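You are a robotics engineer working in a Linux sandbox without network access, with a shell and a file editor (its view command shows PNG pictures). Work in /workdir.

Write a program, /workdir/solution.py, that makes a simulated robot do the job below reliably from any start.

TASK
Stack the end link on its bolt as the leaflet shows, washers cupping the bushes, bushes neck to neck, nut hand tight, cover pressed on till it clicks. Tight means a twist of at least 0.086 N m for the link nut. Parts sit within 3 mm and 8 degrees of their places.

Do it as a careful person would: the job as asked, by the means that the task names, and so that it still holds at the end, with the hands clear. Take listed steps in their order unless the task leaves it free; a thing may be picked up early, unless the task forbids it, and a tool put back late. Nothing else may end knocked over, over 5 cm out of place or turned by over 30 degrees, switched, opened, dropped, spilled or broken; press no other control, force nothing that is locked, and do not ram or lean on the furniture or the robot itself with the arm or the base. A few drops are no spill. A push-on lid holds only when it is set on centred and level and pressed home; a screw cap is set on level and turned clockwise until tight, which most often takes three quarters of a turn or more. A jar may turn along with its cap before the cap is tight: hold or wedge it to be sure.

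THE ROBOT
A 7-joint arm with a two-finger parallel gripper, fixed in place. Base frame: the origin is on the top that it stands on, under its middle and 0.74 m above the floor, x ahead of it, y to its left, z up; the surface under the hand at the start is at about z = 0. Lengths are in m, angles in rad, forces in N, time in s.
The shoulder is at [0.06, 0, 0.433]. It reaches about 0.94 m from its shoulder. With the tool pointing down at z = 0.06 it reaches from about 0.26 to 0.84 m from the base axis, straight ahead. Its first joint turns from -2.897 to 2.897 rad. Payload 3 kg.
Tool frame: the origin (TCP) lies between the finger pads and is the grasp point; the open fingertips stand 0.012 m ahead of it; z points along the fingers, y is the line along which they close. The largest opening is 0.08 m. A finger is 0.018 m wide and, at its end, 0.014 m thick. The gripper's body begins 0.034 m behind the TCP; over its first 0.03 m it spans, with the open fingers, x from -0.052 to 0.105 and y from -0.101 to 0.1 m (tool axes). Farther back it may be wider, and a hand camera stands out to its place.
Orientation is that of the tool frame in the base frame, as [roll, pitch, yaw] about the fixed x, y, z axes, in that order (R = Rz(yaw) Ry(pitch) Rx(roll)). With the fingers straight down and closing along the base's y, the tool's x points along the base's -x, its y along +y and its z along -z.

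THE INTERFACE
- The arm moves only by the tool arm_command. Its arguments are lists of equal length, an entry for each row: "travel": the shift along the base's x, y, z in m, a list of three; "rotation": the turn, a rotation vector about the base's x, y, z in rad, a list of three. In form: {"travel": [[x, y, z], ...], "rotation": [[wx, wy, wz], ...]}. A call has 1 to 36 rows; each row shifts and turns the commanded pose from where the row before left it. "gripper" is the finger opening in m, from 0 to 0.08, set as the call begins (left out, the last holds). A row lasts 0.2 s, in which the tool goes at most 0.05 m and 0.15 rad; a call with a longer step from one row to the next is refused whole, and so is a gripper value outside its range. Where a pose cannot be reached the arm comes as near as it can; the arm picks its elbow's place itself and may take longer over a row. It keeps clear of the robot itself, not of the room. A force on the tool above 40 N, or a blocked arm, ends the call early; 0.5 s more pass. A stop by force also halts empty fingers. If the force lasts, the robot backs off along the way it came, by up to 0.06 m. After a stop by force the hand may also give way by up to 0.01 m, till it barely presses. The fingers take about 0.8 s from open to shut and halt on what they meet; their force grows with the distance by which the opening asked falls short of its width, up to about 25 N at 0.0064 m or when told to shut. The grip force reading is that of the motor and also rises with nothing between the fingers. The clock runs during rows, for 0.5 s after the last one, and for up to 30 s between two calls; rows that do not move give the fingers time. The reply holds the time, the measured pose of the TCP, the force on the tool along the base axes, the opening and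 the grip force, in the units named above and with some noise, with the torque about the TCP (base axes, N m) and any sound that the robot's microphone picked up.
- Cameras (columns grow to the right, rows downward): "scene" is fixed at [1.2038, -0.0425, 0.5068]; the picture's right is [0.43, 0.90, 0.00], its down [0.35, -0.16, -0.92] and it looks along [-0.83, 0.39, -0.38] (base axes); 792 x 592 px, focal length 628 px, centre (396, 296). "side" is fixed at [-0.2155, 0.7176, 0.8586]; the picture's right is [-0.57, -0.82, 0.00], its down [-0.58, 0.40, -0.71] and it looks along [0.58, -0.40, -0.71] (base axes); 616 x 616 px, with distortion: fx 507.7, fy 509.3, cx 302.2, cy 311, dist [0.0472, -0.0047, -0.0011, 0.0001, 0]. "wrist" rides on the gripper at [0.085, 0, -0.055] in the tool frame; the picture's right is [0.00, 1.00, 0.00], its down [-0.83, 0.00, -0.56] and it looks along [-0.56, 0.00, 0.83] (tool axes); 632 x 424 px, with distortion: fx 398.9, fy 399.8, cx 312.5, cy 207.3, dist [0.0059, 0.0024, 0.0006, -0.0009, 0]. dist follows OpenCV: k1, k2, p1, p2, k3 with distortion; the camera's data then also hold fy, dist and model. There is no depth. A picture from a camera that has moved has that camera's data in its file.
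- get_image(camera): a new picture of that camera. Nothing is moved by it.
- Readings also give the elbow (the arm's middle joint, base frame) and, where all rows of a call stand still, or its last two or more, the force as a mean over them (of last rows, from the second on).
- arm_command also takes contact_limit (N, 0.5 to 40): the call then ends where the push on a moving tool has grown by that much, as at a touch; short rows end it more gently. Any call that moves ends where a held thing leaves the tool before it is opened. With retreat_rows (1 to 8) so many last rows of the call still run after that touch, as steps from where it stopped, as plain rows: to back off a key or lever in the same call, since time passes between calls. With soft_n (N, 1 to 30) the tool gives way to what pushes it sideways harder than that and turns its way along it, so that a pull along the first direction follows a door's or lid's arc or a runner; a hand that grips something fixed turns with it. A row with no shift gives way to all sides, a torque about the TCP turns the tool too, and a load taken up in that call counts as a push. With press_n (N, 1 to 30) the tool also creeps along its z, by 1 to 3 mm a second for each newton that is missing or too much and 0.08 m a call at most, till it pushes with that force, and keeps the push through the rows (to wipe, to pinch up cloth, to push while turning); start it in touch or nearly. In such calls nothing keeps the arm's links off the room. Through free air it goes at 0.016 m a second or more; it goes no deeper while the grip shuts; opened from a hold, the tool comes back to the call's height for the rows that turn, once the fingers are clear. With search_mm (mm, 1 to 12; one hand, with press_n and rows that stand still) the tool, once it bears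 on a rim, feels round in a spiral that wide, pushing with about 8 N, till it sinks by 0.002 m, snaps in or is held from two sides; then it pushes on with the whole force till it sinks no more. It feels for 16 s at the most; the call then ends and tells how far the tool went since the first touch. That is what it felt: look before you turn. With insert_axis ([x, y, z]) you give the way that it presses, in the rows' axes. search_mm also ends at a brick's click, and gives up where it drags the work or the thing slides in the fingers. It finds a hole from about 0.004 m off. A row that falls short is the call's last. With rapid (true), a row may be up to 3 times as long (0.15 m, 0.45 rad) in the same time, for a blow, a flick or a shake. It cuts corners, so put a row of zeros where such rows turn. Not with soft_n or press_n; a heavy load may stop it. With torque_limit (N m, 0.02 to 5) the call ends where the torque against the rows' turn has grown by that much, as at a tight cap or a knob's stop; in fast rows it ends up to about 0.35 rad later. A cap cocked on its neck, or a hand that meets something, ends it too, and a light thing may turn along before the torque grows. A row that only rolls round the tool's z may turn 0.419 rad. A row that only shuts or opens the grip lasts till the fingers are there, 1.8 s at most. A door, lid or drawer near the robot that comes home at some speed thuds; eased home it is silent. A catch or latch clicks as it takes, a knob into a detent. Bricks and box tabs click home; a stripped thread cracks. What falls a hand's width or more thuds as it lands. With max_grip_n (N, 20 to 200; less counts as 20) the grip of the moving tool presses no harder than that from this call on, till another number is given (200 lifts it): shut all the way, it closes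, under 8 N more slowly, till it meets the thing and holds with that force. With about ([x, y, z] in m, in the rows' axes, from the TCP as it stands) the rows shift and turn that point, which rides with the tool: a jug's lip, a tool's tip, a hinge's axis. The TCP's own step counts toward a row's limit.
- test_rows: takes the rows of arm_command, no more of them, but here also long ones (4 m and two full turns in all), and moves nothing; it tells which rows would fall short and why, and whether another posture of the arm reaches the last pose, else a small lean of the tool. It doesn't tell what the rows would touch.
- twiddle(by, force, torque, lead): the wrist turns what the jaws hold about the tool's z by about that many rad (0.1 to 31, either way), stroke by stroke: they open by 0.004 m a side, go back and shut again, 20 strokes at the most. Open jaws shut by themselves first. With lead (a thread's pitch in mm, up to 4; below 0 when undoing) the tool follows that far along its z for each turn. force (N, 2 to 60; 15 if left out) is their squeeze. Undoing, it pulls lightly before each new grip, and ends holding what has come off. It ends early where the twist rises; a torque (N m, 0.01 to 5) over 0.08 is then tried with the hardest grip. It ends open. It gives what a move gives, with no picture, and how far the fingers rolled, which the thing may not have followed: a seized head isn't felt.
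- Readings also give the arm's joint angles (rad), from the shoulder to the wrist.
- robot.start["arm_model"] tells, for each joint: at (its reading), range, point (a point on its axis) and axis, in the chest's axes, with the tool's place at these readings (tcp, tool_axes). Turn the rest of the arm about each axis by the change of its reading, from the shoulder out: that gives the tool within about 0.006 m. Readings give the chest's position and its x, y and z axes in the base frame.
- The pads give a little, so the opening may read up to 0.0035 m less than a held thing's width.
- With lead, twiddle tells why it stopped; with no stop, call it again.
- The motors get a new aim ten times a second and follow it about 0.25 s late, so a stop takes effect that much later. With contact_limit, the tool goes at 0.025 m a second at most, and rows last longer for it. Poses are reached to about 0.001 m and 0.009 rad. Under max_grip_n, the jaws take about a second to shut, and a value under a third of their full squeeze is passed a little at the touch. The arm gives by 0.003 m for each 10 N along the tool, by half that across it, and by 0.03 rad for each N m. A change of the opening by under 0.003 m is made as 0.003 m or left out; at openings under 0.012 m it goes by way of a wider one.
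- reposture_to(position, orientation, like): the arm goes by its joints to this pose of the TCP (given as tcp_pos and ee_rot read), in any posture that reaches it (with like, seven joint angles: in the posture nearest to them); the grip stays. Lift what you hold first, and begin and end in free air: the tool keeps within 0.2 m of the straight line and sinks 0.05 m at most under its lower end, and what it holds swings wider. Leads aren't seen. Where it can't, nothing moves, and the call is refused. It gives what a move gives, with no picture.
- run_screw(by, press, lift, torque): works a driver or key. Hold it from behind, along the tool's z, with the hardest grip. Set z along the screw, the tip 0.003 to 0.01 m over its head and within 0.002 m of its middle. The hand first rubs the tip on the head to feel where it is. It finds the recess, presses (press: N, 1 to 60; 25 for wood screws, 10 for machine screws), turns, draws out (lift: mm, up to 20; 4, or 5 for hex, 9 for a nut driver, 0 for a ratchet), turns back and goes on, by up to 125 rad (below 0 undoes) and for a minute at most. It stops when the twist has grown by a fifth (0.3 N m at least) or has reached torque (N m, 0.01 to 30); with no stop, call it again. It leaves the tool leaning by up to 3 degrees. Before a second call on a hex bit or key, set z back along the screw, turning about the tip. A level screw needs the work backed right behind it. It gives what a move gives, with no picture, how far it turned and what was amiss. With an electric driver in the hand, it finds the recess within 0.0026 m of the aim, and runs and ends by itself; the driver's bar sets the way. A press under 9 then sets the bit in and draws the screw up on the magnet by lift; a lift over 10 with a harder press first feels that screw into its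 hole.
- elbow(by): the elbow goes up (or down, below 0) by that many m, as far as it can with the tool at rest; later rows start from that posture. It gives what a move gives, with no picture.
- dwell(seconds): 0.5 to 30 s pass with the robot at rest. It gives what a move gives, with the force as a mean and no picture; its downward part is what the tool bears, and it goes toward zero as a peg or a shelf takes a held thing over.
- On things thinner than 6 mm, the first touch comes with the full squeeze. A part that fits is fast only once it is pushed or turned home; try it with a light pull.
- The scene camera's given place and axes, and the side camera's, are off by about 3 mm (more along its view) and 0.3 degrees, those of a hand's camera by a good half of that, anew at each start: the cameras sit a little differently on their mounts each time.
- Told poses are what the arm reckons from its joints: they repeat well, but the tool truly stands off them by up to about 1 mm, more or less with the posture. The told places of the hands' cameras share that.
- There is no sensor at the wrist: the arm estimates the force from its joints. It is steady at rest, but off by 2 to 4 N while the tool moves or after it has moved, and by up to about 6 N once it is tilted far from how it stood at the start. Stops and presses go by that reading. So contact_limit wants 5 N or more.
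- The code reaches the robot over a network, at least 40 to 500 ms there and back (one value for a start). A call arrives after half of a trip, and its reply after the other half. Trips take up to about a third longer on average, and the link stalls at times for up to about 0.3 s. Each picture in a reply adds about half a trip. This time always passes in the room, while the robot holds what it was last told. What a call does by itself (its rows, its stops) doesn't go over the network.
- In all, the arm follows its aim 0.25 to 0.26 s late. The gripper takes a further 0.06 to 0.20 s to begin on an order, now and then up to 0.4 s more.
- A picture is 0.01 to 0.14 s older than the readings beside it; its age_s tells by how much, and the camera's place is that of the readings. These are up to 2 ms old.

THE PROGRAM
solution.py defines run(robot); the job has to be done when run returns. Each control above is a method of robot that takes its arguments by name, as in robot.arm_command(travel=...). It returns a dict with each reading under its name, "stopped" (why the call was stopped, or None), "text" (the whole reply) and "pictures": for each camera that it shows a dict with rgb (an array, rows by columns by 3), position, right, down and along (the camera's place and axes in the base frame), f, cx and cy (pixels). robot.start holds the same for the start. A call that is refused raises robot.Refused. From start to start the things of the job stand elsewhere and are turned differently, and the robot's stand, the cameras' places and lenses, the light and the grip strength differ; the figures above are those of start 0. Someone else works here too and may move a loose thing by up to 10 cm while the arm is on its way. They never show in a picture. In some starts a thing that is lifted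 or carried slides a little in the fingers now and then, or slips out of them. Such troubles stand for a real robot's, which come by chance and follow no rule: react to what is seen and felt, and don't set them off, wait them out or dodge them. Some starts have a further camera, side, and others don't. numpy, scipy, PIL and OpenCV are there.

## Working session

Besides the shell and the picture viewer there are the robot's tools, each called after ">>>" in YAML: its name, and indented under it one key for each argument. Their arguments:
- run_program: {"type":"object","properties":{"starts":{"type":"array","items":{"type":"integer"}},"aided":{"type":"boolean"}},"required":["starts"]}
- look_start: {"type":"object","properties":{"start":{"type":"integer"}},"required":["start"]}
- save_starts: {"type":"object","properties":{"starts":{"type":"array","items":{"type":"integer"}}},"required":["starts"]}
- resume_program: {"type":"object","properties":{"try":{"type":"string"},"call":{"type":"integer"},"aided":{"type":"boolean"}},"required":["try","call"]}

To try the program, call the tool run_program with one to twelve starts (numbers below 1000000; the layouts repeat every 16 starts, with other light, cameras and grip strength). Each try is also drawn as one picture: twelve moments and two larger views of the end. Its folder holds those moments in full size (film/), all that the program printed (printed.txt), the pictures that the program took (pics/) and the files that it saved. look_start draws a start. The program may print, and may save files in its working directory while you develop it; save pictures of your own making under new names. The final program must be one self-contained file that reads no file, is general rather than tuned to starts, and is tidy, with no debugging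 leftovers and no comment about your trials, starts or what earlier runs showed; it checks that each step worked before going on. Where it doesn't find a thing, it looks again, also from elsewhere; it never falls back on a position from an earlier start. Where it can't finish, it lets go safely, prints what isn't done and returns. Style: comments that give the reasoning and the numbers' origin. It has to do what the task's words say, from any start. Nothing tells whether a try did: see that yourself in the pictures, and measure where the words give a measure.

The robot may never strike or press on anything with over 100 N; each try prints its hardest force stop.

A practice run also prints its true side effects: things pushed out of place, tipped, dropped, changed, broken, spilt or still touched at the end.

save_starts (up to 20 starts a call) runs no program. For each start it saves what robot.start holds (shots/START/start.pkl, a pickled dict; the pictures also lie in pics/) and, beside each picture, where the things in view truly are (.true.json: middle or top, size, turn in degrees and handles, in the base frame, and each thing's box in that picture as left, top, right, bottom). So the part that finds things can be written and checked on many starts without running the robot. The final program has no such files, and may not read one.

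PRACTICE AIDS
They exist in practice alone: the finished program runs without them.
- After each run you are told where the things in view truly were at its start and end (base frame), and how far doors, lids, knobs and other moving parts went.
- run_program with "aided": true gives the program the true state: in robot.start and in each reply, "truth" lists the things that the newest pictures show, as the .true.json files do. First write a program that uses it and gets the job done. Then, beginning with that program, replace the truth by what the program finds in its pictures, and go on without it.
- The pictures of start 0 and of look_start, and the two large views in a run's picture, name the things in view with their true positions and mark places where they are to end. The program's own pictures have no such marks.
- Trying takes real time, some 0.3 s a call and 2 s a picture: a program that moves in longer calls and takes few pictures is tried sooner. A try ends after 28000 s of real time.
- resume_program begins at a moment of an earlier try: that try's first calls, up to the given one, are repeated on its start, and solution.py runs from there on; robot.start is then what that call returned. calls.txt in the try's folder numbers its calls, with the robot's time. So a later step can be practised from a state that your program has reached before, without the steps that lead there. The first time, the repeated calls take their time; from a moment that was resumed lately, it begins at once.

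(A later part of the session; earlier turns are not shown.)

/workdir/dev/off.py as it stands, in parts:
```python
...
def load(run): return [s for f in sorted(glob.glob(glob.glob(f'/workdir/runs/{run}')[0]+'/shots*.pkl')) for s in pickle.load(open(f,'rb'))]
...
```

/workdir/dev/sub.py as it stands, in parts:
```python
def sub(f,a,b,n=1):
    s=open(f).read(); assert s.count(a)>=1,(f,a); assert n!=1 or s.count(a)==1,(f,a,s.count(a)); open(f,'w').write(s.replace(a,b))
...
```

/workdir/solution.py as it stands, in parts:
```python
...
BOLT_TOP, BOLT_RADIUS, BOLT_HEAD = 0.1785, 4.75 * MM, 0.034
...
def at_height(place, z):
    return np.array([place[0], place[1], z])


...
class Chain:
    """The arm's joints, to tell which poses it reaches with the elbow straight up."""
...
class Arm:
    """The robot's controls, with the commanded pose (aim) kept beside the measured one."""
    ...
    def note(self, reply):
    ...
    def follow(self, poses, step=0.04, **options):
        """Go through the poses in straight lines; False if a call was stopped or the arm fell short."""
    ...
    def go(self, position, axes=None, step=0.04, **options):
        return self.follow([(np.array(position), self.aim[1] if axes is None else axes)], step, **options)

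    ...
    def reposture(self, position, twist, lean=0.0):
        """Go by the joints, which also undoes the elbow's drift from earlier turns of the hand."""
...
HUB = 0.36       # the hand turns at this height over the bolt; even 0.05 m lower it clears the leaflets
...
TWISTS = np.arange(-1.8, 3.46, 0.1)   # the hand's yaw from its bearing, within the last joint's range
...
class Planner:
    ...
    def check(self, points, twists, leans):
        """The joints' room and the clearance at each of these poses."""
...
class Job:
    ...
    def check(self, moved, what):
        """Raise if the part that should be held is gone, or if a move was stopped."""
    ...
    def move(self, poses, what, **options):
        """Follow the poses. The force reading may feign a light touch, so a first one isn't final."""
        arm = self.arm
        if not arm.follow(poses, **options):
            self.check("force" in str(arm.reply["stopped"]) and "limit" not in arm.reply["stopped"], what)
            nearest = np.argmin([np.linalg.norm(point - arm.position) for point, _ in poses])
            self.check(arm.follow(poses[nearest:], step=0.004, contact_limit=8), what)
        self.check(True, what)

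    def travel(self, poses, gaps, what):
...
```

```bash
cd /workdir && grep -n "" runs/018_start126/log.txt | tail -70 | cut -c1-330; tail -30 runs/018_start126/calls.txt | cut -c1-250
```

```text
108:[85] replan twist 0.8 lean 0.00 gap 29
109:[86] look 3 bush [747.62 303.91  10.37] [-0.057  0.16  -0.21 ] [0. 0. 1.] 1.00 1.96
110:[86] gripped 0.0293 38.8 [-0.63  0.    4.83] level -0.01 [0.0, 0.6, -0.1]
111:[88] hold [-0.63  0.    4.83] change [0.04  0.014 0.087] [-0.     0.004 -0.   ] 0.64 1.98 stayed 1.98
112:[88] line [-0.175 -0.058] 0.77
113:[88] tip [ -0.75   0.17 -12.55] [-0.6, 0.2, -1.5]
114:[90] on bolt bush -0.0 [-0.728  0.308] 0.68 1.56 first 0.57 1.34
115:[90] plan bush -1 [0.644 0.297 0.009] twist 0.8 lean 0.00 gap 64 [214. 204. 195. 175. 155. 136. 118.] 606.8
116:[91] look 1 bush [644.27 296.53   9.93] [-0.199 -0.626  0.451] [ 0.  0. -1.] 1.00 1.97
117:[92] look 2 bush [644.11 295.92  11.42] [-0.16 -0.62  1.5 ] [ 0.  0. -1.] 1.00 1.90
118:[92] replan twist 0.8 lean 0.00 gap 64
119:[93] look 3 bush [644.28 296.71  10.14] [ 0.17  0.8  -1.29] [ 0.  0. -1.] 1.00 1.77
120:[93] gripped 0.0289 39.2 [0.   0.   5.16] level 0.00 [0.7, 0.3, -0.2]
121:[95] hold [0.   0.   5.16] change [-1.13  0.15 -0.25] [0.    0.003 0.   ] 0.55 1.75 stayed 0.37
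122:[95] line [-0.371  0.084] 0.81
123:[95] tip [  0.05   0.18 -12.64] [1.7, 0.0, 0.3]
124:[97] on bolt bush -0.3 [0.092 0.468] 0.76 1.58 first 0.76 1.58
125:[97] plan washer -1 [0.059 0.382 0.027] twist 0.9 lean 0.00 gap 19 [141. 125. 109.  96.  84.  75.  66.] 666.3
126:[98] look 1 washer [ 57.55 382.47  28.27] [-1.33  0.62  0.8 ] [ 0.  0. -1.] 0.99 1.80
127:[99] look 2 washer [ 58.06 382.08  29.63] [ 0.5  -0.39  1.35] [ 0.  0. -1.] 0.96 1.70
128:[99] replan twist 0.9 lean 0.00 gap 19
129:[100] look 3 washer [ 58.03 381.96  29.72] [-0.026 -0.122  0.092] [ 0.  0. -1.] 0.96 1.72
130:[100] gripped 0.0306 39.2 [-0.25  0.    3.18] level -0.00 [0.7, 1.2, -0.6]
131:[102] hold [-0.25  0.    3.18] change [ 0.127  0.073 -0.157] [0.    0.009 0.   ] 0.60 2.13 stayed 2.13
132:[102] line [-0.448  0.199] 0.67
133:[102] tip [  0.42   0.31 -13.21] [0.7, 0.7, -0.4]
134:[104] on bolt washer -0.8 [-0.752 -0.057] 0.62 1.40 first 0.62 1.40
135:[104] plan nut 1 [0.607 0.397 0.004] twist -0.2 lean 0.00 gap 25 [168. 151. 133. 116. 102.  87.  73.] 727.6
136:[105] look 1 nut [606.43 397.75   5.82] [-0.28  0.68  1.57] [0. 0. 1.] 1.00 2.01
137:[106] look 2 nut [606.27 397.72   6.19] [-0.152 -0.026  0.373] [0. 0. 1.] 1.00 2.04
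138:[106] replan twist -0.3 lean 0.00 gap 23
139:[107] look 3 nut [606.29 397.92   6.08] [ 0.018  0.196 -0.111] [0. 0. 1.] 1.00 1.88
140:[107] gripped 0.0163 39.0 [-0.43 -0.    9.51] level -0.00 [0.7, 0.2, 0.5]
141:[109] hold [-0.43 -0.    9.51] change [0.024 0.064 0.354] [0.    0.007 0.047] 0.79 2.13 stayed 2.13
142:[109] line [-0.341  0.087] 0.78
143:[109] reply 775.4 [349.8 289.6 192.5] None stopped in row 6: the force on the tool changed by as much as was asked; the commanded pose now lies on the ro [1.3, 0.3, 1.0] 0.0163
144:[109] tip [-0.48  0.31 -1.2 ] [1.3, 0.3, 1.0]
145:[111] on bolt nut 8.3 [0.06  0.213] 0.52 1.72 first 0.45 0.56
146:[111] twiddle [349.9 289.  185.9] [1.323, 0.166, -0.487, 2.684, 0.26, 0.325, 1.904] fingers rolled: 20.001 | strokes: 7 [-0.09, 0.06, 0.07] 0.0295
147:[111] SHORT [350.  288.3 340.1] [349.9 289.  360. ] [2.852, 0.567, -2.063, 2.599, 0.63, 0.944, 1.62]
148:[111] SETBACK the arm was stopped over the bolt 881.8
149:[111] SHORT [349.9 288.3 340.9] [350.  288.3 360. ] [2.852, 0.569, -2.065, 2.597, 0.63, 0.948, 1.62]
150:[111] SETBACK the arm was stopped over the bolt 882.6
151:[111] SHORT [349.9 288.3 340.9] [349.9 288.3 360. ] [2.852, 0.569, -2.065, 2.597, 0.63, 0.948, 1.62]
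152:[111] SETBACK the arm was stopped over the bolt 883.4
153:[111] SHORT [349.9 288.3 340.9] [349.9 288.3 360. ] [2.852, 0.569, -2.065, 2.597, 0.63, 0.948, 1.62]
154:[111] SETBACK the arm was stopped over the bolt 884.2
155:[111] SHORT [349.9 288.3 340.9] [349.9 288.3 360. ] [2.852, 0.569, -2.065, 2.597, 0.63, 0.948, 1.62]
156:[111] SETBACK the arm was stopped over the bolt 885.0
157:[111] SHORT [349.9 288.3 340.9] [349.9 288.3 360. ] [2.852, 0.569, -2.065, 2.597, 0.63, 0.948, 1.62]
158:[111] SETBACK the arm was stopped over the bolt 885.8
159:[111] SHORT [349.9 288.3 340.9] [349.9 288.3 360. ] [2.852, 0.569, -2.065, 2.597, 0.63, 0.948, 1.62]
160:[111] SETBACK the arm was stopped over the bolt 886.6
161:[111] SHORT [349.9 288.3 340.9] [349.9 288.3 360. ] [2.852, 0.569, -2.065, 2.597, 0.63, 0.948, 1.62]
162:[111] SETBACK the arm was stopped over the bolt 887.4
163:[111] SHORT [349.9 288.3 340.9] [349.9 288.3 360. ] [2.852, 0.569, -2.065, 2.597, 0.63, 0.948, 1.62]
164:[111] SETBACK the arm was stopped over the bolt 888.2
165:[111] SHORT [349.9 288.3 340.9] [349.9 288.3 360. ] [2.852, 0.569, -2.065, 2.597, 0.63, 0.948, 1.62]
166:[111] SETBACK the arm was stopped over the bolt 889.0
167:[111] SHORT [349.9 288.3 340.9] [349.9 288.3 360. ] [2.852, 0.569, -2.065, 2.597, 0.63, 0.948, 1.62]
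168:[111] SETBACK the arm was stopped over the bolt 889.9
169:[111] SHORT [349.9 288.3 340.9] [349.9 288.3 360. ] [2.852, 0.569, -2.065, 2.597, 0.63, 0.948, 1.62]
170:[111] SETBACK the arm was stopped over the bolt 890.7
171:[111] SHORT [349.9 288.3 340.9] [349.9 288.3 360. ] [2.852, 0.569, -2.065, 2.597, 0.63, 0.948, 1.62]
172:[111] SETBACK the arm was stopped over the bolt 891.5
173:[111] SHORT [349.9 288.3 340.9] [349.9 288.3 360. ] [2.852, 0.569, -2.065, 2.597, 0.63, 0.948, 1.62]
174:[111] SETBACK the arm was stopped over the bolt 892.3
175:[111] SHORT [349.9 288.3 340.9] [349.9 288.3 360. ] [2.852, 0.569, -2.065, 2.597, 0.63, 0.948, 1.62]
176:[111] SETBACK the arm was stopped over the bolt 893.1
177:[111] SHORT [349.9 288.3 340.9] [349.9 288.3 360. ] [2.852, 0.569, -2.065, 2.597, 0.63, 0.948, 1.62]
491 793.9 s reposture_to
492 793.9 s test_rows
493 795.0 s arm_command
494 798.2 s arm_command
495 800.9 s arm_command
496 801.0 s get_image
497 803.6 s arm_command
498 803.6 s get_image
499 805.1 s arm_command
500 807.3 s arm_command
501 874.6 s twiddle
502 875.5 s arm_command
503 880.1 s arm_command
504 881.8 s arm_command
505 882.6 s arm_command
506 883.4 s arm_command
507 884.2 s arm_command
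508 885.0 s arm_command
509 885.8 s arm_command
510 886.6 s arm_command
511 887.4 s arm_command
512 888.2 s arm_command
513 889.0 s arm_command
514 889.9 s arm_command
515 890.7 s arm_command
516 891.5 s arm_command
517 892.3 s arm_command
518 893.1 s arm_command
519 893.8 s arm_command
520 893.9 s get_image
```

```bash
cd /workdir && cat dev/rs.py; python3 dev/rs.py '018_*'; grep -c SETBACK runs/018_*/log.txt; grep -h "SHORT\|test " runs/018_*/log.txt | cut -c1-200 | head -30
```

```text
import sys,re,glob
for d in sorted(glob.glob('/workdir/runs/'+sys.argv[1])):
    print('==',d.split('/')[-1]); cur=None; ev=[]
    def flush(end):
        global cur,ev
        if cur: 
            out=[]; 
            for e in ev:
                if out and out[-1][0]==e: out[-1][1]+=1
                else: out.append([e,1])
            print(' ',cur,' '.join(e+('*%d'%n if n>1 else '') for e,n in out)[:260],end)
        cur,ev=None,[]
    for l in open(d+'/log.txt'):
        w=l.split(); k=w[1]
        if k=='DROP': flush('?'); cur='%s %s d%s'%(w[0],w[2],w[-2]); t0=float(w[-1])
        elif k in('RECOVERED','FAILED'):
            if not cur: cur='%s %s nodrop'%(w[0],w[2]); t0=float(w[-1])
            flush('=> %s %s %ds'%(k,w[4] if k=='RECOVERED' else w[0],float(w[-1])-t0))
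        elif k=='survey': ev.append('S')
        elif k=='put': ev.append('put(%s)'%l.split('level')[1].split()[0])
        elif k=='SETBACK' and 'hook' not in l:
            for key,c in (('another way','way'),('where one','GHOST'),("can't be reached",'UNREACH'),('closing','MISS'),('slipped','SLIP'),('stopped','STOP'),('upside','ud'),('fall short','SHORT'),('no room','NOROOM'),('','OTHER')):
                if key in l: ev.append(c); break
        elif k=='reply' and '40 N' in l: ev.append('40N')
    flush('')
== 018_start126
== 018_start144
== 018_start145
== 018_start146
== 018_start147
== 018_start148
== 018_start149
== 018_start151
== 018_start153
== 018_start158
runs/018_start126/log.txt:18
runs/018_start144/log.txt:0
runs/018_start145/log.txt:1
runs/018_start146/log.txt:0
runs/018_start147/log.txt:1
runs/018_start148/log.txt:0
runs/018_start149/log.txt:2
runs/018_start151/log.txt:2
runs/018_start153/log.txt:0
runs/018_start158/log.txt:2
[111] SHORT [350.  288.3 340.1] [349.9 289.  360. ] [2.852, 0.567, -2.063, 2.599, 0.63, 0.944, 1.62]
[111] SHORT [349.9 288.3 340.9] [350.  288.3 360. ] [2.852, 0.569, -2.065, 2.597, 0.63, 0.948, 1.62]
[111] SHORT [349.9 288.3 340.9] [349.9 288.3 360. ] [2.852, 0.569, -2.065, 2.597, 0.63, 0.948, 1.62]
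[111] SHORT [349.9 288.3 340.9] [349.9 288.3 360. ] [2.852, 0.569, -2.065, 2.597, 0.63, 0.948, 1.62]
[111] SHORT [349.9 288.3 340.9] [349.9 288.3 360. ] [2.852, 0.569, -2.065, 2.597, 0.63, 0.948, 1.62]
[111] SHORT [349.9 288.3 340.9] [349.9 288.3 360. ] [2.852, 0.569, -2.065, 2.597, 0.63, 0.948, 1.62]
[111] SHORT [349.9 288.3 340.9] [349.9 288.3 360. ] [2.852, 0.569, -2.065, 2.597, 0.63, 0.948, 1.62]
[111] SHORT [349.9 288.3 340.9] [349.9 288.3 360. ] [2.852, 0.569, -2.065, 2.597, 0.63, 0.948, 1.62]
[111] SHORT [349.9 288.3 340.9] [349.9 288.3 360. ] [2.852, 0.569, -2.065, 2.597, 0.63, 0.948, 1.62]
[111] SHORT [349.9 288.3 340.9] [349.9 288.3 360. ] [2.852, 0.569, -2.065, 2.597, 0.63, 0.948, 1.62]
[111] SHORT [349.9 288.3 340.9] [349.9 288.3 360. ] [2.852, 0.569, -2.065, 2.597, 0.63, 0.948, 1.62]
[111] SHORT [349.9 288.3 340.9] [349.9 288.3 360. ] [2.852, 0.569, -2.065, 2.597, 0.63, 0.948, 1.62]
[111] SHORT [349.9 288.3 340.9] [349.9 288.3 360. ] [2.852, 0.569, -2.065, 2.597, 0.63, 0.948, 1.62]
[111] SHORT [349.9 288.3 340.9] [349.9 288.3 360. ] [2.852, 0.569, -2.065, 2.597, 0.63, 0.948, 1.62]
[111] SHORT [349.9 288.3 340.9] [349.9 288.3 360. ] [2.852, 0.569, -2.065, 2.597, 0.63, 0.948, 1.62]
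[111] SHORT [349.9 288.3 340.9] [349.9 288.3 360. ] [2.852, 0.569, -2.065, 2.597, 0.63, 0.948, 1.62]
```

```bash
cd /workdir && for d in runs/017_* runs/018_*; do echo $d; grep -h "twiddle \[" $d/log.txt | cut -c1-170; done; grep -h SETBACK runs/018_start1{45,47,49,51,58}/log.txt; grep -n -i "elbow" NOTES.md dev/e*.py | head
```

```text
runs/017_start118
[91] twiddle [ 449.7 -240.1  185.8] [0.182, 0.312, -0.66, 2.513, 0.51, 0.424, 1.73] fingers rolled: 20.001 | strokes: 7 [0.03, 0.01, 0.02] 0.0267
[93] twiddle [ 450.5 -240.   183.3] [-0.183, 0.262, -0.33, 2.525, 0.215, 0.382, 0.127] fingers rolled: 16.057 | strokes: 7 [-0.07, 0.05, -0.04] 0.0267
[95] twiddle [ 450.  -240.3  182.5] [-0.464, 0.248, -0.079, 2.532, 0.052, 0.363, -1.833] fingers rolled: 0.384 | strokes: 2 | stopped: the twist at the wrist rose to the 
runs/017_start126
runs/017_start127
[91] twiddle [290.3 450.2 188.1] [1.335, 0.333, -0.22, 2.367, 0.175, 0.464, 1.979] fingers rolled: 20.001 | strokes: 7 [-0.04, 0.09, 0.17] 0.0264
[93] twiddle [290.1 450.1 184.8] [1.023, 0.332, 0.07, 2.374, -0.075, 0.438, 0.862] fingers rolled: 16.336 | strokes: 7 [0.0, 0.09, 0.28] 0.0265
[95] twiddle [290.7 451.  183.4] [1.346, 0.346, -0.225, 2.372, 0.18, 0.431, -0.122] fingers rolled: 3.142 | strokes: 3 | stopped: the twist at the wrist rose to the torqu
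runs/017_start128
[101] twiddle [449.8 289.7 187.3] [1.171, 0.333, -0.487, 2.421, 0.356, 0.466, 1.85] fingers rolled: 20.001 | strokes: 7 [-0.03, 0.16, -0.09] 0.0308
[103] twiddle [450.2 289.3 183.7] [0.627, 0.297, 0.01, 2.438, -0.021, 0.414, 0.044] fingers rolled: 15.603 | strokes: 7 [0.17, 0.21, 0.09] 0.0296
[105] twiddle [450.7 289.7 183.9] [0.648, 0.295, -0.009, 2.44, 0.01, 0.405, -2.061] fingers rolled: 0.035 | strokes: 2 | stopped: the twist at the wrist rose to the torqu
runs/017_start129
[102] twiddle [559.1 148.9 186.8] [0.812, 0.41, -0.485, 2.304, 0.417, 0.511, 1.794] fingers rolled: 20.001 | strokes: 7 [-0.24, 0.24, -0.04] 0.0297
[104] twiddle [558.1 148.2 182.9] [0.398, 0.368, -0.099, 2.318, 0.087, 0.469, 0.22] fingers rolled: 16.057 | strokes: 7 [-0.31, 0.33, -0.11] 0.0267
[106] twiddle [558.1 149.6 182.7] [0.33, 0.365, -0.035, 2.325, 0.023, 0.452, -1.808] fingers rolled: 0.367 | strokes: 2 | stopped: the twist at the wrist rose to the torq
runs/017_start131
runs/017_start132
[91] twiddle [558.8 149.2 186.3] [0.836, 0.414, -0.504, 2.309, 0.431, 0.501, 1.805] fingers rolled: 20.001 | strokes: 7 [-0.04, -0.21, 0.04] 0.0296
[93] twiddle [558.9 149.  181.5] [-0.152, 0.407, 0.407, 2.311, -0.337, 0.476, -2.939] fingers rolled: 15.446 | strokes: 6 | stopped: the twist at the wrist rose to the to
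runs/017_start133
[91] twiddle [499.9 239.7 186.3] [1.004, 0.361, -0.463, 2.379, 0.384, 0.464, 1.822] fingers rolled: 20.001 | strokes: 7 [0.13, -0.16, -0.12] 0.0306
[93] twiddle [499.9 239.5 183.6] [0.496, 0.325, 0.002, 2.395, 0.016, 0.415, -0.885] fingers rolled: 14.643 | strokes: 8 | stopped: the twist at the wrist rose to the torq
runs/017_start134
[92] twiddle [ 450.2 -240.   185.8] [0.19, 0.316, -0.667, 2.508, 0.506, 0.436, 1.733] fingers rolled: 20.001 | strokes: 7 [-0.12, 0.05, -0.01] 0.0298
[94] twiddle [ 450.1 -240.1  183.7] [-0.384, 0.244, -0.15, 2.534, 0.122, 0.367, -0.941] fingers rolled: 14.643 | strokes: 7 | stopped: the twist at the wrist rose to the 
runs/017_start142
[101] twiddle [349.5 290.8 185.9] [1.307, 0.166, -0.466, 2.688, 0.288, 0.307, 1.885] fingers rolled: 20.001 | strokes: 7 [-0.09, 0.08, 0.05] 0.0296
[103] twiddle [349.9 290.4 182.2] [0.997, 0.161, -0.19, 2.681, 0.068, 0.312, -0.557] fingers rolled: 15.097 | strokes: 7 | stopped: the twist at the wrist rose to the tor
runs/018_start126
[111] twiddle [349.9 289.  185.9] [1.323, 0.166, -0.487, 2.684, 0.26, 0.325, 1.904] fingers rolled: 20.001 | strokes: 7 [-0.09, 0.06, 0.07] 0.0295
runs/018_start144
[92] twiddle [450.1 289.1 186.6] [1.124, 0.325, -0.443, 2.429, 0.354, 0.445, 1.834] fingers rolled: 20.001 | strokes: 7 [0.03, -0.1, 0.2] 0.0297
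[94] twiddle [449.8 289.5 182.5] [0.675, 0.3, -0.033, 2.438, 0.007, 0.41, -0.677] fingers rolled: 15.097 | strokes: 8 | stopped: the twist at the wrist rose to the torque
runs/018_start145
[100] twiddle [559.3 148.4 186.7] [0.841, 0.414, -0.513, 2.309, 0.435, 0.499, 1.799] fingers rolled: 20.001 | strokes: 7 [-0.14, 0.21, -0.14] 0.0276
[102] twiddle [559.9 147.8 183.4] [0.442, 0.368, -0.141, 2.327, 0.077, 0.443, 0.197] fingers rolled: 16.057 | strokes: 8 [-0.12, -0.05, -0.01] 0.0276
[104] twiddle [558.8 148.7 180.4] [0.436, 0.375, -0.134, 2.32, 0.113, 0.456, -1.564] fingers rolled: 1.78 | strokes: 4 | stopped: the twist at the wrist rose to the torqu
runs/018_start146
[91] twiddle [452.9  43.4 187.5] [0.796, 0.141, -0.62, 2.735, 0.312, 0.293, 1.869] fingers rolled: 20.001 | strokes: 7 [0.11, 0.21, 0.1] 0.0297
[93] twiddle [452.8  42.7 182.2] [0.412, 0.134, -0.276, 2.728, 0.093, 0.297, -0.791] fingers rolled: 15.08 | strokes: 8 | stopped: the twist at the wrist rose to the torq
runs/018_start147
[100] twiddle [ 499.9 -260.   185.9] [0.239, 0.464, -0.714, 2.325, 0.6, 0.536, 1.679] fingers rolled: 20.001 | strokes: 7 [-0.01, 0.05, -0.16] 0.0276
[102] twiddle [ 499.7 -259.5  182.4] [-0.201, 0.368, -0.305, 2.346, 0.236, 0.464, 0.108] fingers rolled: 16.057 | strokes: 7 [-0.07, 0.05, -0.03] 0.0268
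[104] twiddle [ 500.  -260.3  182.7] [-0.145, 0.374, -0.356, 2.347, 0.295, 0.459, -1.977] fingers rolled: 0.367 | strokes: 2 | stopped: the twist at the wrist rose to the
runs/018_start148
[91] twiddle [558.5 147.1 186. ] [0.803, 0.408, -0.48, 2.306, 0.412, 0.511, 1.799] fingers rolled: 20.001 | strokes: 7 [0.06, 0.11, -0.14] 0.0295
[93] twiddle [558.4 147.2 183.8] [0.342, 0.363, -0.049, 2.325, 0.016, 0.457, -0.71] fingers rolled: 15.097 | strokes: 7 | stopped: the twist at the wrist rose to the torq
runs/018_start149
[104] twiddle [500.1 240.  186.8] [1.03, 0.365, -0.485, 2.379, 0.374, 0.464, 1.838] fingers rolled: 20.001 | strokes: 7 [0.03, -0.25, -0.07] 0.0304
[106] twiddle [499.9 239.6 182.8] [0.457, 0.326, 0.038, 2.391, -0.035, 0.421, -0.859] fingers rolled: 15.603 | strokes: 9 | stopped: the twist at the wrist rose to the to
runs/018_start151
[111] twiddle [452.2  42.1 186. ] [0.349, 0.117, -0.222, 2.738, 0.098, 0.288, 1.744] fingers rolled: 19.722 | strokes: 7 [-0.12, -0.14, -0.05] 0.0278
[113] twiddle [452.5  42.1 183.4] [0.476, 0.131, -0.337, 2.738, 0.117, 0.276, -0.583] fingers rolled: 15.097 | strokes: 7 | stopped: the twist at the wrist rose to the to
runs/018_start153
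[91] twiddle [500.4 239.5 186.1] [1.014, 0.363, -0.471, 2.381, 0.389, 0.459, 1.824] fingers rolled: 20.001 | strokes: 7 [0.09, 0.27, 0.01] 0.0309
[93] twiddle [500.3 240.  182.1] [0.695, 0.337, -0.178, 2.384, 0.12, 0.435, 0.007] fingers rolled: 15.533 | strokes: 7 | stopped: the twist at the wrist rose to the torqu
runs/018_start158
[110] twiddle [349.3 289.8 186.1] [1.326, 0.168, -0.492, 2.676, 0.253, 0.344, 1.906] fingers rolled: 20.001 | strokes: 7 [-0.05, -0.11, 0.13] 0.0298
[112] twiddle [350.3 290.1 183. ] [0.852, 0.155, -0.061, 2.688, 0.002, 0.297, 0.265] fingers rolled: 16.057 | strokes: 7 [-0.18, 0.01, 0.06] 0.0266
[114] twiddle [349.9 289.7 182.4] [0.817, 0.155, -0.03, 2.688, 0.005, 0.298, -1.801] fingers rolled: 0.384 | strokes: 2 | stopped: the twist at the wrist rose to the torq
[30] SETBACK no bush is where one was seen 134.9
[65] SETBACK no bush is where one was seen 515.0
[58] SETBACK this washer lies upside down 397.5
[69] SETBACK the bush slipped out going up 488.4
[30] SETBACK no bush is where one was seen 138.3
[83] SETBACK the bush slipped out on the way to the bolt 602.1
[30] SETBACK no bush is where one was seen 129.9
[61] SETBACK no spacer is where one was seen 373.5
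dev/e5.py:3:def txt(r): print('   |', ' | '.join(l for l in r['text'].split('\n') if not l.startswith(('chest','elbow','joint a','ee_rot'))))
dev/e6.py:3:def txt(r): print('   |', ' | '.join(l for l in r['text'].split('\n') if not l.startswith(('chest','elbow','ee_rot'))))
dev/e7.py:3:def txt(r): print('   |', ' | '.join(l for l in r['text'].split('\n') if not l.startswith(('chest','elbow','ee_rot','joint','torque'))))
```

```bash
cd /workdir; cat dev/off.py dev/sub.py
```

```text
import sys,time,glob,pickle; sys.path.insert(0,'/workdir/dev'); from tru import *; from mos import mosaic
for _f in sorted(glob.glob('/workdir/dev/src/*.py')): exec(compile(open(_f).read(),_f,'exec'))
np.set_printoptions(precision=3,suppress=True,linewidth=200)
def view_of(s,wood=None,mount=None):
    p=dict(s['pic']); p['rgb']=cv2.imdecode(p['rgb'],1)
    cov=s['covers'] if s['covers'] is not None else finger_corners(s['op'])
    v=View(p,[s['tcp']+c@s['axes'].T for c in cov]); v.correct(s['mount'] if mount is None else mount)
    w=s['wood'] if wood is None else wood
    if w is not None: v.classify(w)
    v.s=s; return v
def bgr(v): return np.ascontiguousarray(v.rgb[...,::-1])
def load(run): return [s for f in sorted(glob.glob(glob.glob(f'/workdir/runs/{run}')[0]+'/shots*.pkl')) for s in pickle.load(open(f,'rb'))]
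def crop(v,p,half=40,k=4,pts=(),cols=((0,0,255),(0,255,0),(255,0,255))):
    c=np.round(v.project(p)).astype(int); im=cv2.copyMakeBorder(bgr(v),300,300,300,300,0); c=np.clip(c,-200,[830,620])
    im=cv2.resize(im[c[1]+300-half:c[1]+300+half,c[0]+300-half:c[0]+300+half],None,fx=k,fy=k,interpolation=cv2.INTER_CUBIC)
    for P,col in zip(pts,cols):
        for q in P: cv2.circle(im,tuple(np.round(((q-c+half+0.5)*k-0.5)).astype(int).tolist()),1,col,-1)
    return im
LEAF={0:[(.343,.54,-1),(.734,.586,-12)],2:[(.738,-.106,-135),(.425,-.338,-130)],3:[(.387,.029,0),(.737,.054,1)],4:[(.847,.012,-131),(.558,-.286,-131)],5:[(.329,.51,1),(.815,.428,2)],7:[(.74,-.102,-137),(.467,-.376,-140)],8:[(.483,-.588,180),(.077,-.574,143)],9:[(.39,.491,-1),(.833,.497,10)],10:[(.323,.507,-5),(.814,.507,-26)],11:[(.778,.083,-126),(.494,-.28,-157)],13:[(.187,.6,2),(.63,.603,2)]}
def log(*a): pass
def sub(f,a,b,n=1):
    s=open(f).read(); assert s.count(a)>=1,(f,a); assert n!=1 or s.count(a)==1,(f,a,s.count(a)); open(f,'w').write(s.replace(a,b))
V,F,N,Q,A,P,J=['/workdir/dev/src/'+n+'.py' for n in '10_view 20_fit 30_find 35_parts 40_arm 50_plan 60_job'.split()]
```

```bash
cd /workdir
cat > dev/e10.py <<'E'

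def run(robot):
    arm = Arm(robot)
    def show(tag): print(tag, np.round(arm.position, 4), arm.reply['joint angles'], arm.reply.get('elbow'), arm.reply['time'], arm.reply['stopped'])
    for place, q in (([0.35, 0.29], [1.323, 0.166, -0.487, 2.684, 0.26, 0.325, 1.904]), ([0.35, 0.29], [1.623, 0.2, -0.8, 2.684, 0.26, 0.325, 1.904]), ([0.35, 0.29], [0.3, 0.2, 0.5, 2.684, -0.26, 0.325, -2.9])):
      for use in (0.05, 0.3):
        p = at_height(place, 0.36)
        arm.reposture(p, -q[6])
        arm.go(at_height(place, 0.25))
        axes = arm.aim[1]
        try:
            arm.note(robot.reposture_to(position=[place[0], place[1], 0.25], like=q, orientation=Rotation.from_matrix(axes).as_euler("xyz").tolist()))
        except robot.Refused as e: print('refused', e)
        show('drifted')
        try:
            arm.note(robot.elbow(by=use)); show('elbow %.2f' % use); print('   ', arm.reply['text'][-300:].replace('\n', ' | '))
        except robot.Refused as e: print('refused', e)
        arm.go(p); show('risen')
E
cp solution.py dev/solution_018.py; cat dev/src/*.py dev/e10.py > solution.py; cat >> solution.py <<'E'
def log(*a): print(*a)
E
```

```text
(no output)
```

>>> run_program:
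  starts: [126]

```text
start 126: the program ran to its end; ended at 43 s after 30 calls; force stops 0; side effects: none; picture: runs/019_start126/film.png
truly, at the start (base frame, m): cup washer middle [0.054, 0.318, 0.033], turned -3.0 degrees; link bush middle [0.505, 0.352, 0.01], turned -49.0 degrees; link bush middle [0.644, 0.297, 0.01], turned -3.0 degrees; cup washer middle [0.058, 0.382, 0.029], turned -3.0 degrees; link spacer middle [0.331, 0.236, 0.025], turned -93.0 degrees; cup washer middle [0.148, 0.377, 0.033], turned -3.0 degrees; link bush middle [0.747, 0.305, 0.01], turned 79.0 degrees; link bush middle [0.412, 0.356, 0.01], turned -13.0 degrees; cup washer middle [0.144, 0.313, 0.029], turned -3.0 degrees; link nut middle [0.606, 0.398, 0.006], turned -8.0 degrees; nut cover middle [0.321, 0.397, 0.009], turned 171.0 degrees
truly, at the end (base frame, m): cup washer middle [0.054, 0.318, 0.033], turned -3.0 degrees; link bush middle [0.505, 0.352, 0.01], turned -49.0 degrees; link bush middle [0.644, 0.297, 0.01], turned -3.0 degrees; cup washer middle [0.058, 0.382, 0.029], turned -3.0 degrees; link spacer middle [0.331, 0.236, 0.025], turned -93.0 degrees; cup washer middle [0.148, 0.377, 0.033], turned -3.0 degrees; link bush middle [0.747, 0.305, 0.01], turned 79.0 degrees; link bush middle [0.412, 0.356, 0.01], turned -13.0 degrees; cup washer middle [0.144, 0.313, 0.029], turned -3.0 degrees; link nut middle [0.606, 0.398, 0.006], turned -8.0 degrees; nut cover middle [0.321, 0.397, 0.009], turned 171.0 degrees; washer board middle [0.101, 0.348, 0.018], turned -3.0 degrees; leaflet middle [0.149, 0.572, 0.133], turned 5.0 degrees
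7, 0.51, 1.937] [0.111, 0.0391, 0.753] 18.2 None
    , -0.07, -0.1] | opening: 0.08 | grip_force: 0.0 | joint angles: [1.201, -0.065, -0.424, 2.693, -0.047, 0.51, 1.937] | elbow: [0.111, 0.0391, 0.753] | out of reach, approached as far as the arm can: row 1 | chest position: [0.0001, -0.0001, 0.4329] | chest axes: [[1.0, 0.0, 0.0], [0.0, 1.0, 0.0], [0.0, 0.0, 1.0]]
risen [0.3506 0.2892 0.3595] [1.21, -0.347, -0.429, 2.608, -0.183, 0.86, 2.042] [0.0791, -0.047, 0.7561] 19.5 None
drifted [0.3499 0.2902 0.2505] [1.22, -0.065, -0.443, 2.693, -0.047, 0.51, 1.937] [0.112, 0.0379, 0.7529] 23.8 None
elbow 0.30 [0.3499 0.2902 0.2505] [1.218, -0.065, -0.443, 2.693, -0.047, 0.51, 1.937] [0.1122, 0.0388, 0.7531] 24.6 None
    0.01, -0.02] | opening: 0.08 | grip_force: 0.0 | joint angles: [1.218, -0.065, -0.443, 2.693, -0.047, 0.51, 1.937] | elbow: [0.1122, 0.0388, 0.7531] | out of reach, approached as far as the arm can: row 1 | chest position: [0.0001, -0.0001, 0.4329] | chest axes: [[1.0, 0.0, 0.0], [0.0, 1.0, 0.0], [0.0, 0.0, 1.0]]
risen [0.3501 0.2889 0.36  ] [1.211, -0.351, -0.431, 2.609, -0.185, 0.862, 2.044] [0.0789, -0.0479, 0.756] 25.9 None
drifted [0.3499 0.2896 0.2502] [0.621, -0.059, 0.166, 2.697, 0.028, 0.504, -2.922] [0.1029, 0.0471, 0.753] 35.6 None
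elbow 0.05 [0.3498 0.2897 0.2503] [0.623, -0.059, 0.166, 2.697, 0.028, 0.503, -2.922] [0.1029, 0.0471, 0.753] 36.4 None
    -0.13, -0.28] | opening: 0.08 | grip_force: 0.1 | joint angles: [0.623, -0.059, 0.166, 2.697, 0.028, 0.503, -2.922] | elbow: [0.1029, 0.0471, 0.753] | out of reach, approached as far as the arm can: row 1 | chest position: [0.0001, -0.0001, 0.4329] | chest axes: [[1.0, 0.0, 0.0], [0.0, 1.0, 0.0], [0.0, 0.0, 1.0]]
risen [0.3498 0.29   0.36  ] [0.595, -0.325, 0.19, 2.613, 0.086, 0.848, -2.964] [0.0311, -0.0009, 0.7581] 37.7 None
drifted [0.3505 0.2901 0.2499] [0.586, -0.059, 0.202, 2.695, 0.031, 0.503, -2.923] [0.1029, 0.0479, 0.7529] 41.0 None
elbow 0.30 [0.3503 0.2903 0.25  ] [0.588, -0.059, 0.201, 2.695, 0.031, 0.503, -2.923] [0.1029, 0.0479, 0.7529] 41.9 None
    0.23, -0.13] | opening: 0.08 | grip_force: 0.1 | joint angles: [0.588, -0.059, 0.201, 2.695, 0.031, 0.503, -2.923] | elbow: [0.1029, 0.0479, 0.7529] | out of reach, approached as far as the arm can: row 1 | chest position: [0.0001, -0.0001, 0.4329] | chest axes: [[1.0, 0.0, 0.0], [0.0, 1.0, 0.0], [0.0, 0.0, 1.0]]
risen [0.3494 0.2904 0.3601] [0.607, -0.325, 0.18, 2.613, 0.08, 0.848, -2.96] [0.0321, -0.0021, 0.7577] 43.2 None
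```

```bash
cd /workdir && python3 - <<'E'
exec(open('dev/sub.py').read())
sub(J,'''        if not arm.follow(poses, **options):
            self.check("force"''','''        if not arm.follow(poses, **options):
            if not arm.reply["stopped"] and arm.position[2] > BOLT_TOP + 0.04:
                # With the upper arm upright, rows can wind the first joint to its limit; a move by the joints frees it.
                arm.reposture(at_height(self.bench.bolt, HUB), np.clip(arm.twist, TWISTS[0], TWISTS[-1]))
                self.route = None
            self.check("force"''')
E
cat > dev/e10.py <<'E'

def run(robot):
    job = Job(robot); arm = job.arm
    class B: pass
    job.bench = B()
    def show(tag): print(tag, np.round(arm.position, 4), arm.reply['joint angles'], arm.reply['time'], arm.reply['stopped'])
    for place, q in (([0.35, 0.29], [1.323, 0.166, -0.487, 2.684, 0.26, 0.325, 1.904]), ([0.35, 0.29], [1.623, 0.2, -0.8, 2.684, 0.4, 0.4, 1.7]), ([0.25, 0.37], [1.9, 0.2, -0.8, 2.684, 0.4, 0.4, 1.7]), ([0.2, 0.35], [1.9, 0.15, -0.7, 2.684, 0.3, 0.3, 1.7])):
        job.bench.bolt = at_height(place, 0)
        arm.reposture(at_height(place, 0.36), -1.8)
        arm.go(at_height(place, 0.186))
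        try:
            arm.note(robot.reposture_to(position=[place[0], place[1], 0.186], like=q, orientation=Rotation.from_matrix(arm.aim[1]).as_euler("xyz").tolist()))
        except robot.Refused as e: print('refused', e)
        show('drifted')
        for step in (job.leave_nut, job.rise):
            try: step()
            except (Setback, robot.Refused) as e: print('SETBACK', e)
            show(step.__name__)
def log(*a): print(*a)
E
cat dev/src/*.py dev/e10.py > solution.py
```

```text
(no output)
```

>>> run_program:
  starts: [24]

```text
start 24: the program ran to its end; ended at 45 s after 24 calls; force stops 0; side effects: none; picture: runs/020_start24/film.png
truly, at the start (base frame, m): cup washer middle [0.745, -0.255, 0.033], turned 155.0 degrees; link bush middle [0.338, -0.37, 0.01], turned -113.0 degrees; link bush middle [0.12, -0.189, 0.01], turned 162.0 degrees; cup washer middle [0.718, -0.313, 0.029], turned 155.0 degrees; link spacer middle [0.458, -0.421, 0.025], turned -179.0 degrees; cup washer middle [0.636, -0.275, 0.033], turned 155.0 degrees; link bush middle [0.004, -0.304, 0.01], turned -145.0 degrees; link bush middle [0.311, -0.267, 0.01], turned 170.0 degrees; cup washer middle [0.663, -0.217, 0.029], turned 155.0 degrees; link nut middle [0.278, -0.364, 0.006], turned -60.0 degrees; nut cover middle [0.238, -0.251, 0.009], turned 172.0 degrees
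truly, at the end (base frame, m): cup washer middle [0.745, -0.255, 0.033], turned 155.0 degrees; link bush middle [0.338, -0.37, 0.01], turned -113.0 degrees; link bush middle [0.12, -0.189, 0.01], turned 162.0 degrees; cup washer middle [0.718, -0.313, 0.029], turned 155.0 degrees; link spacer middle [0.458, -0.421, 0.025], turned -179.0 degrees; cup washer middle [0.636, -0.275, 0.033], turned 155.0 degrees; link bush middle [0.004, -0.304, 0.01], turned -145.0 degrees; link bush middle [0.311, -0.267, 0.01], turned 170.0 degrees; cup washer middle [0.663, -0.217, 0.029], turned 155.0 degrees; link nut middle [0.278, -0.364, 0.006], turned -60.0 degrees; nut cover middle [0.238, -0.251, 0.009], turned 172.0 degrees
drifted [0.35   0.2901 0.1862] [1.244, 0.161, -0.415, 2.683, 0.208, 0.323, 1.651] 6.7 None
leave_nut [0.3497 0.2899 0.2497] [1.246, -0.065, -0.469, 2.697, -0.063, 0.501, 1.845] 11.4 None
rise [0.3499 0.2895 0.36  ] [1.216, -0.353, -0.435, 2.611, -0.194, 0.859, 1.948] 12.8 None
drifted [0.3498 0.2899 0.186 ] [1.473, 0.183, -0.62, 2.679, 0.344, 0.332, 1.55] 17.8 None
leave_nut [0.3495 0.2897 0.2501] [1.496, -0.077, -0.73, 2.693, -0.099, 0.51, 1.868] 22.0 None
rise [0.3504 0.29   0.3597] [1.44, -0.394, -0.658, 2.601, -0.305, 0.883, 2.03] 23.3 None
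drifted [0.2499 0.3704 0.1859] [1.838, 0.208, -0.663, 2.656, 0.382, 0.342, 1.529] 28.8 None
leave_nut [0.2498 0.3699 0.25  ] [1.888, -0.061, -0.806, 2.676, -0.094, 0.511, 1.871] 32.9 None
rise [0.2501 0.3695 0.3601] [1.782, -0.386, -0.686, 2.585, -0.314, 0.885, 2.042] 34.2 None
drifted [0.1995 0.35   0.1859] [1.861, 0.101, -0.618, 2.789, 0.202, 0.276, 1.662] 39.7 None
leave_nut [0.2    0.3499 0.2498] [1.787, -0.175, -0.642, 2.793, -0.227, 0.501, 1.965] 43.9 None
rise [0.2001 0.3493 0.3605] [1.634, -0.473, -0.452, 2.702, -0.264, 0.89, 2.005] 45.1 None
```

```bash
cd /workdir && cat runs/020_start24/printed.txt; cp dev/solution_018.py solution.py
```

```text
drifted [0.35   0.2901 0.1862] [1.244, 0.161, -0.415, 2.683, 0.208, 0.323, 1.651] 6.7 None
leave_nut [0.3497 0.2899 0.2497] [1.246, -0.065, -0.469, 2.697, -0.063, 0.501, 1.845] 11.4 None
rise [0.3499 0.2895 0.36  ] [1.216, -0.353, -0.435, 2.611, -0.194, 0.859, 1.948] 12.8 None
drifted [0.3498 0.2899 0.186 ] [1.473, 0.183, -0.62, 2.679, 0.344, 0.332, 1.55] 17.8 None
leave_nut [0.3495 0.2897 0.2501] [1.496, -0.077, -0.73, 2.693, -0.099, 0.51, 1.868] 22.0 None
rise [0.3504 0.29   0.3597] [1.44, -0.394, -0.658, 2.601, -0.305, 0.883, 2.03] 23.3 None
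drifted [0.2499 0.3704 0.1859] [1.838, 0.208, -0.663, 2.656, 0.382, 0.342, 1.529] 28.8 None
leave_nut [0.2498 0.3699 0.25  ] [1.888, -0.061, -0.806, 2.676, -0.094, 0.511, 1.871] 32.9 None
rise [0.2501 0.3695 0.3601] [1.782, -0.386, -0.686, 2.585, -0.314, 0.885, 2.042] 34.2 None
drifted [0.1995 0.35   0.1859] [1.861, 0.101, -0.618, 2.789, 0.202, 0.276, 1.662] 39.7 None
leave_nut [0.2    0.3499 0.2498] [1.787, -0.175, -0.642, 2.793, -0.227, 0.501, 1.965] 43.9 None
rise [0.2001 0.3493 0.3605] [1.634, -0.473, -0.452, 2.702, -0.264, 0.89, 2.005] 45.1 None
```

>>> save_starts:
  starts: [126]

```text
shots/126: start.pkl, pics/000_scene.true.json, pics/000_wrist.true.json, pics/000_side.true.json
```

```bash
cd /workdir && python3 - <<'E'
import pickle
s=pickle.load(open('shots/126/start.pkl','rb'))
keep={k:s[k] for k in ('arm_model','chest position','ee_rot')}
open('dev/e11.py','w').write('''
START = %r
def run(robot):
    print(list(robot.start), robot.start['joint angles'])
    _c = Chain.__init__
    Chain.__init__ = lambda self, start: _c(self, START)
    job = Job(robot); arm = job.arm
    class B: pass
    job.bench = B(); job.bench.bolt = np.array([0.35, 0.289, 0])
    def show(tag): print(tag, np.round(arm.position, 4), arm.reply['joint angles'], arm.reply['time'], arm.reply['stopped'], arm.reply['text'][-260:-150])
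    for step in (job.leave_nut, job.rise, job.rise):
        try: step()
        except (Setback, robot.Refused) as e: print('SETBACK', e)
        show(step.__name__)
def log(*a): print(*a)
''' % keep)
E
cat dev/src/*.py dev/e11.py > solution.py; python3 -m py_compile solution.py; head -c 600 dev/e11.py
```

```text
START = {'arm_model': {'at': [0.07348, -0.24574, 0.03438, 2.51066, 0.00942, 0.87598, 0.09948], 'range': [[-2.86234, 2.86234], [-1.72788, 1.72788], [-2.86234, 2.86234], [0.10472, 3.03687], [-2.86234, 2.86234], [-0.57596, 3.12414], [-3.64774, 2.07694]], 'point': [[0.06, 0.0, 0.0], [0.06, 0.0, 0.0], [-0.0167, -0.0056, 0.3065], [0.0629, 0.0031, 0.3266], [0.409, 0.0386, 0.1443], [0.409, 0.0386, 0.1443], [0.4966, 0.0473, 0.0374]], 'axis': [[0.0, 0.0, 1.0], [-0.0734, 0.9973, 0.0], [-0.2426, -0.0178, 0.97], [-0.1065, 0.9943, -0.0084], [0.7647, 0.0766, -0.6398], [-0.1005, 0.9949, -0.0011], [0.0007, -0
```

>>> resume_program:
  try: "018_start126"
  call: 501

```text
start 126: the program ran to its end; ended at 888 s after 5 calls; force stops 0; side effects: none; picture: runs/022_start126/film.png
truly, at the start (base frame, m): cup washer middle [0.054, 0.318, 0.033], turned -3.0 degrees; link bush middle [0.505, 0.352, 0.01], turned -49.0 degrees; link bush middle [0.644, 0.297, 0.01], turned -3.0 degrees; cup washer middle [0.058, 0.382, 0.029], turned -3.0 degrees; link spacer middle [0.331, 0.236, 0.025], turned -93.0 degrees; cup washer middle [0.148, 0.377, 0.033], turned -3.0 degrees; link bush middle [0.747, 0.305, 0.01], turned 79.0 degrees; link bush middle [0.412, 0.356, 0.01], turned -13.0 degrees; cup washer middle [0.144, 0.313, 0.029], turned -3.0 degrees; link nut middle [0.606, 0.398, 0.006], turned -8.0 degrees; nut cover middle [0.321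, 0.397, 0.009], turned 171.0 degrees
truly, at the end (base frame, m): cup washer middle [0.35, 0.29, 0.128], turned -50.0 degrees; link bush middle [0.35, 0.289, 0.045], turned -40.0 degrees; link bush middle [0.35, 0.29, 0.156], turned 15.0 degrees; cup washer middle [0.35, 0.289, 0.165], turned -47.0 degrees; link spacer middle [0.35, 0.29, 0.101], turned -88.0 degrees; cup washer middle [0.351, 0.289, 0.037], turned -18.0 degrees; link bush middle [0.35, 0.29, 0.137], turned 98.0 degrees; link bush middle [0.35, 0.29, 0.064], turned -17.0 degrees; cup washer middle [0.35, 0.29, 0.073], turned -30.0 degrees; link nut middle [0.35, 0.29, 0.177], turned -149.0 degrees; nut cover middle [0.321, 0.397, 0.009], turned 171.0 degrees; washer board middle [0.101, 0.348, 0.018], turned -3.0 degrees; leaflet middle [0.149, 0.572, 0.133], turned 5.0 degrees
['stopped', 'text', 'time', 'tcp_pos', 'ee_rot', 'ft_force', 'mean force', 'torque', 'opening', 'grip_force', 'joint angles', 'elbow', 'chest position', 'chest axes', 'fingers rolled', 'strokes', 'pictures', 'arm_model'] [1.323, 0.166, -0.487, 2.684, 0.26, 0.325, 1.904]
leave_nut [0.3496 0.2887 0.2496] [2.494, 0.557, -1.602, 2.628, 0.885, 0.757, 1.47] 880.1 None 
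joint angles: [2.494, 0.557, -1.602, 2.628, 0.885, 0.757, 1.47]
elbow: [-0.022, 0.1649, 0.703]
joints allow a
SHORT [349.7 288.7 339.7] [349.9 288.8 360. ] [2.852, 0.569, -2.063, 2.599, 0.634, 0.942, 1.618]
SETBACK the arm was stopped over the bolt
rise [0.35   0.2895 0.3603] [0.756, -0.319, 0.028, 2.611, 0.012, 0.848, 1.785] 887.0 None rque: [0.01, -0.06, -0.22]
opening: 0.0325
grip_force: 0.0
joint angles: [0.756, -0.319, 0.028, 2.611, 0.012, 
rise [0.3499 0.2895 0.3601] [0.754, -0.319, 0.03, 2.611, 0.012, 0.85, 1.794] 887.7 None 0
joint angles: [0.754, -0.319, 0.03, 2.611, 0.012, 0.85, 1.794]
elbow: [0.043, -0.0129, 0.759]
joints allow a
```

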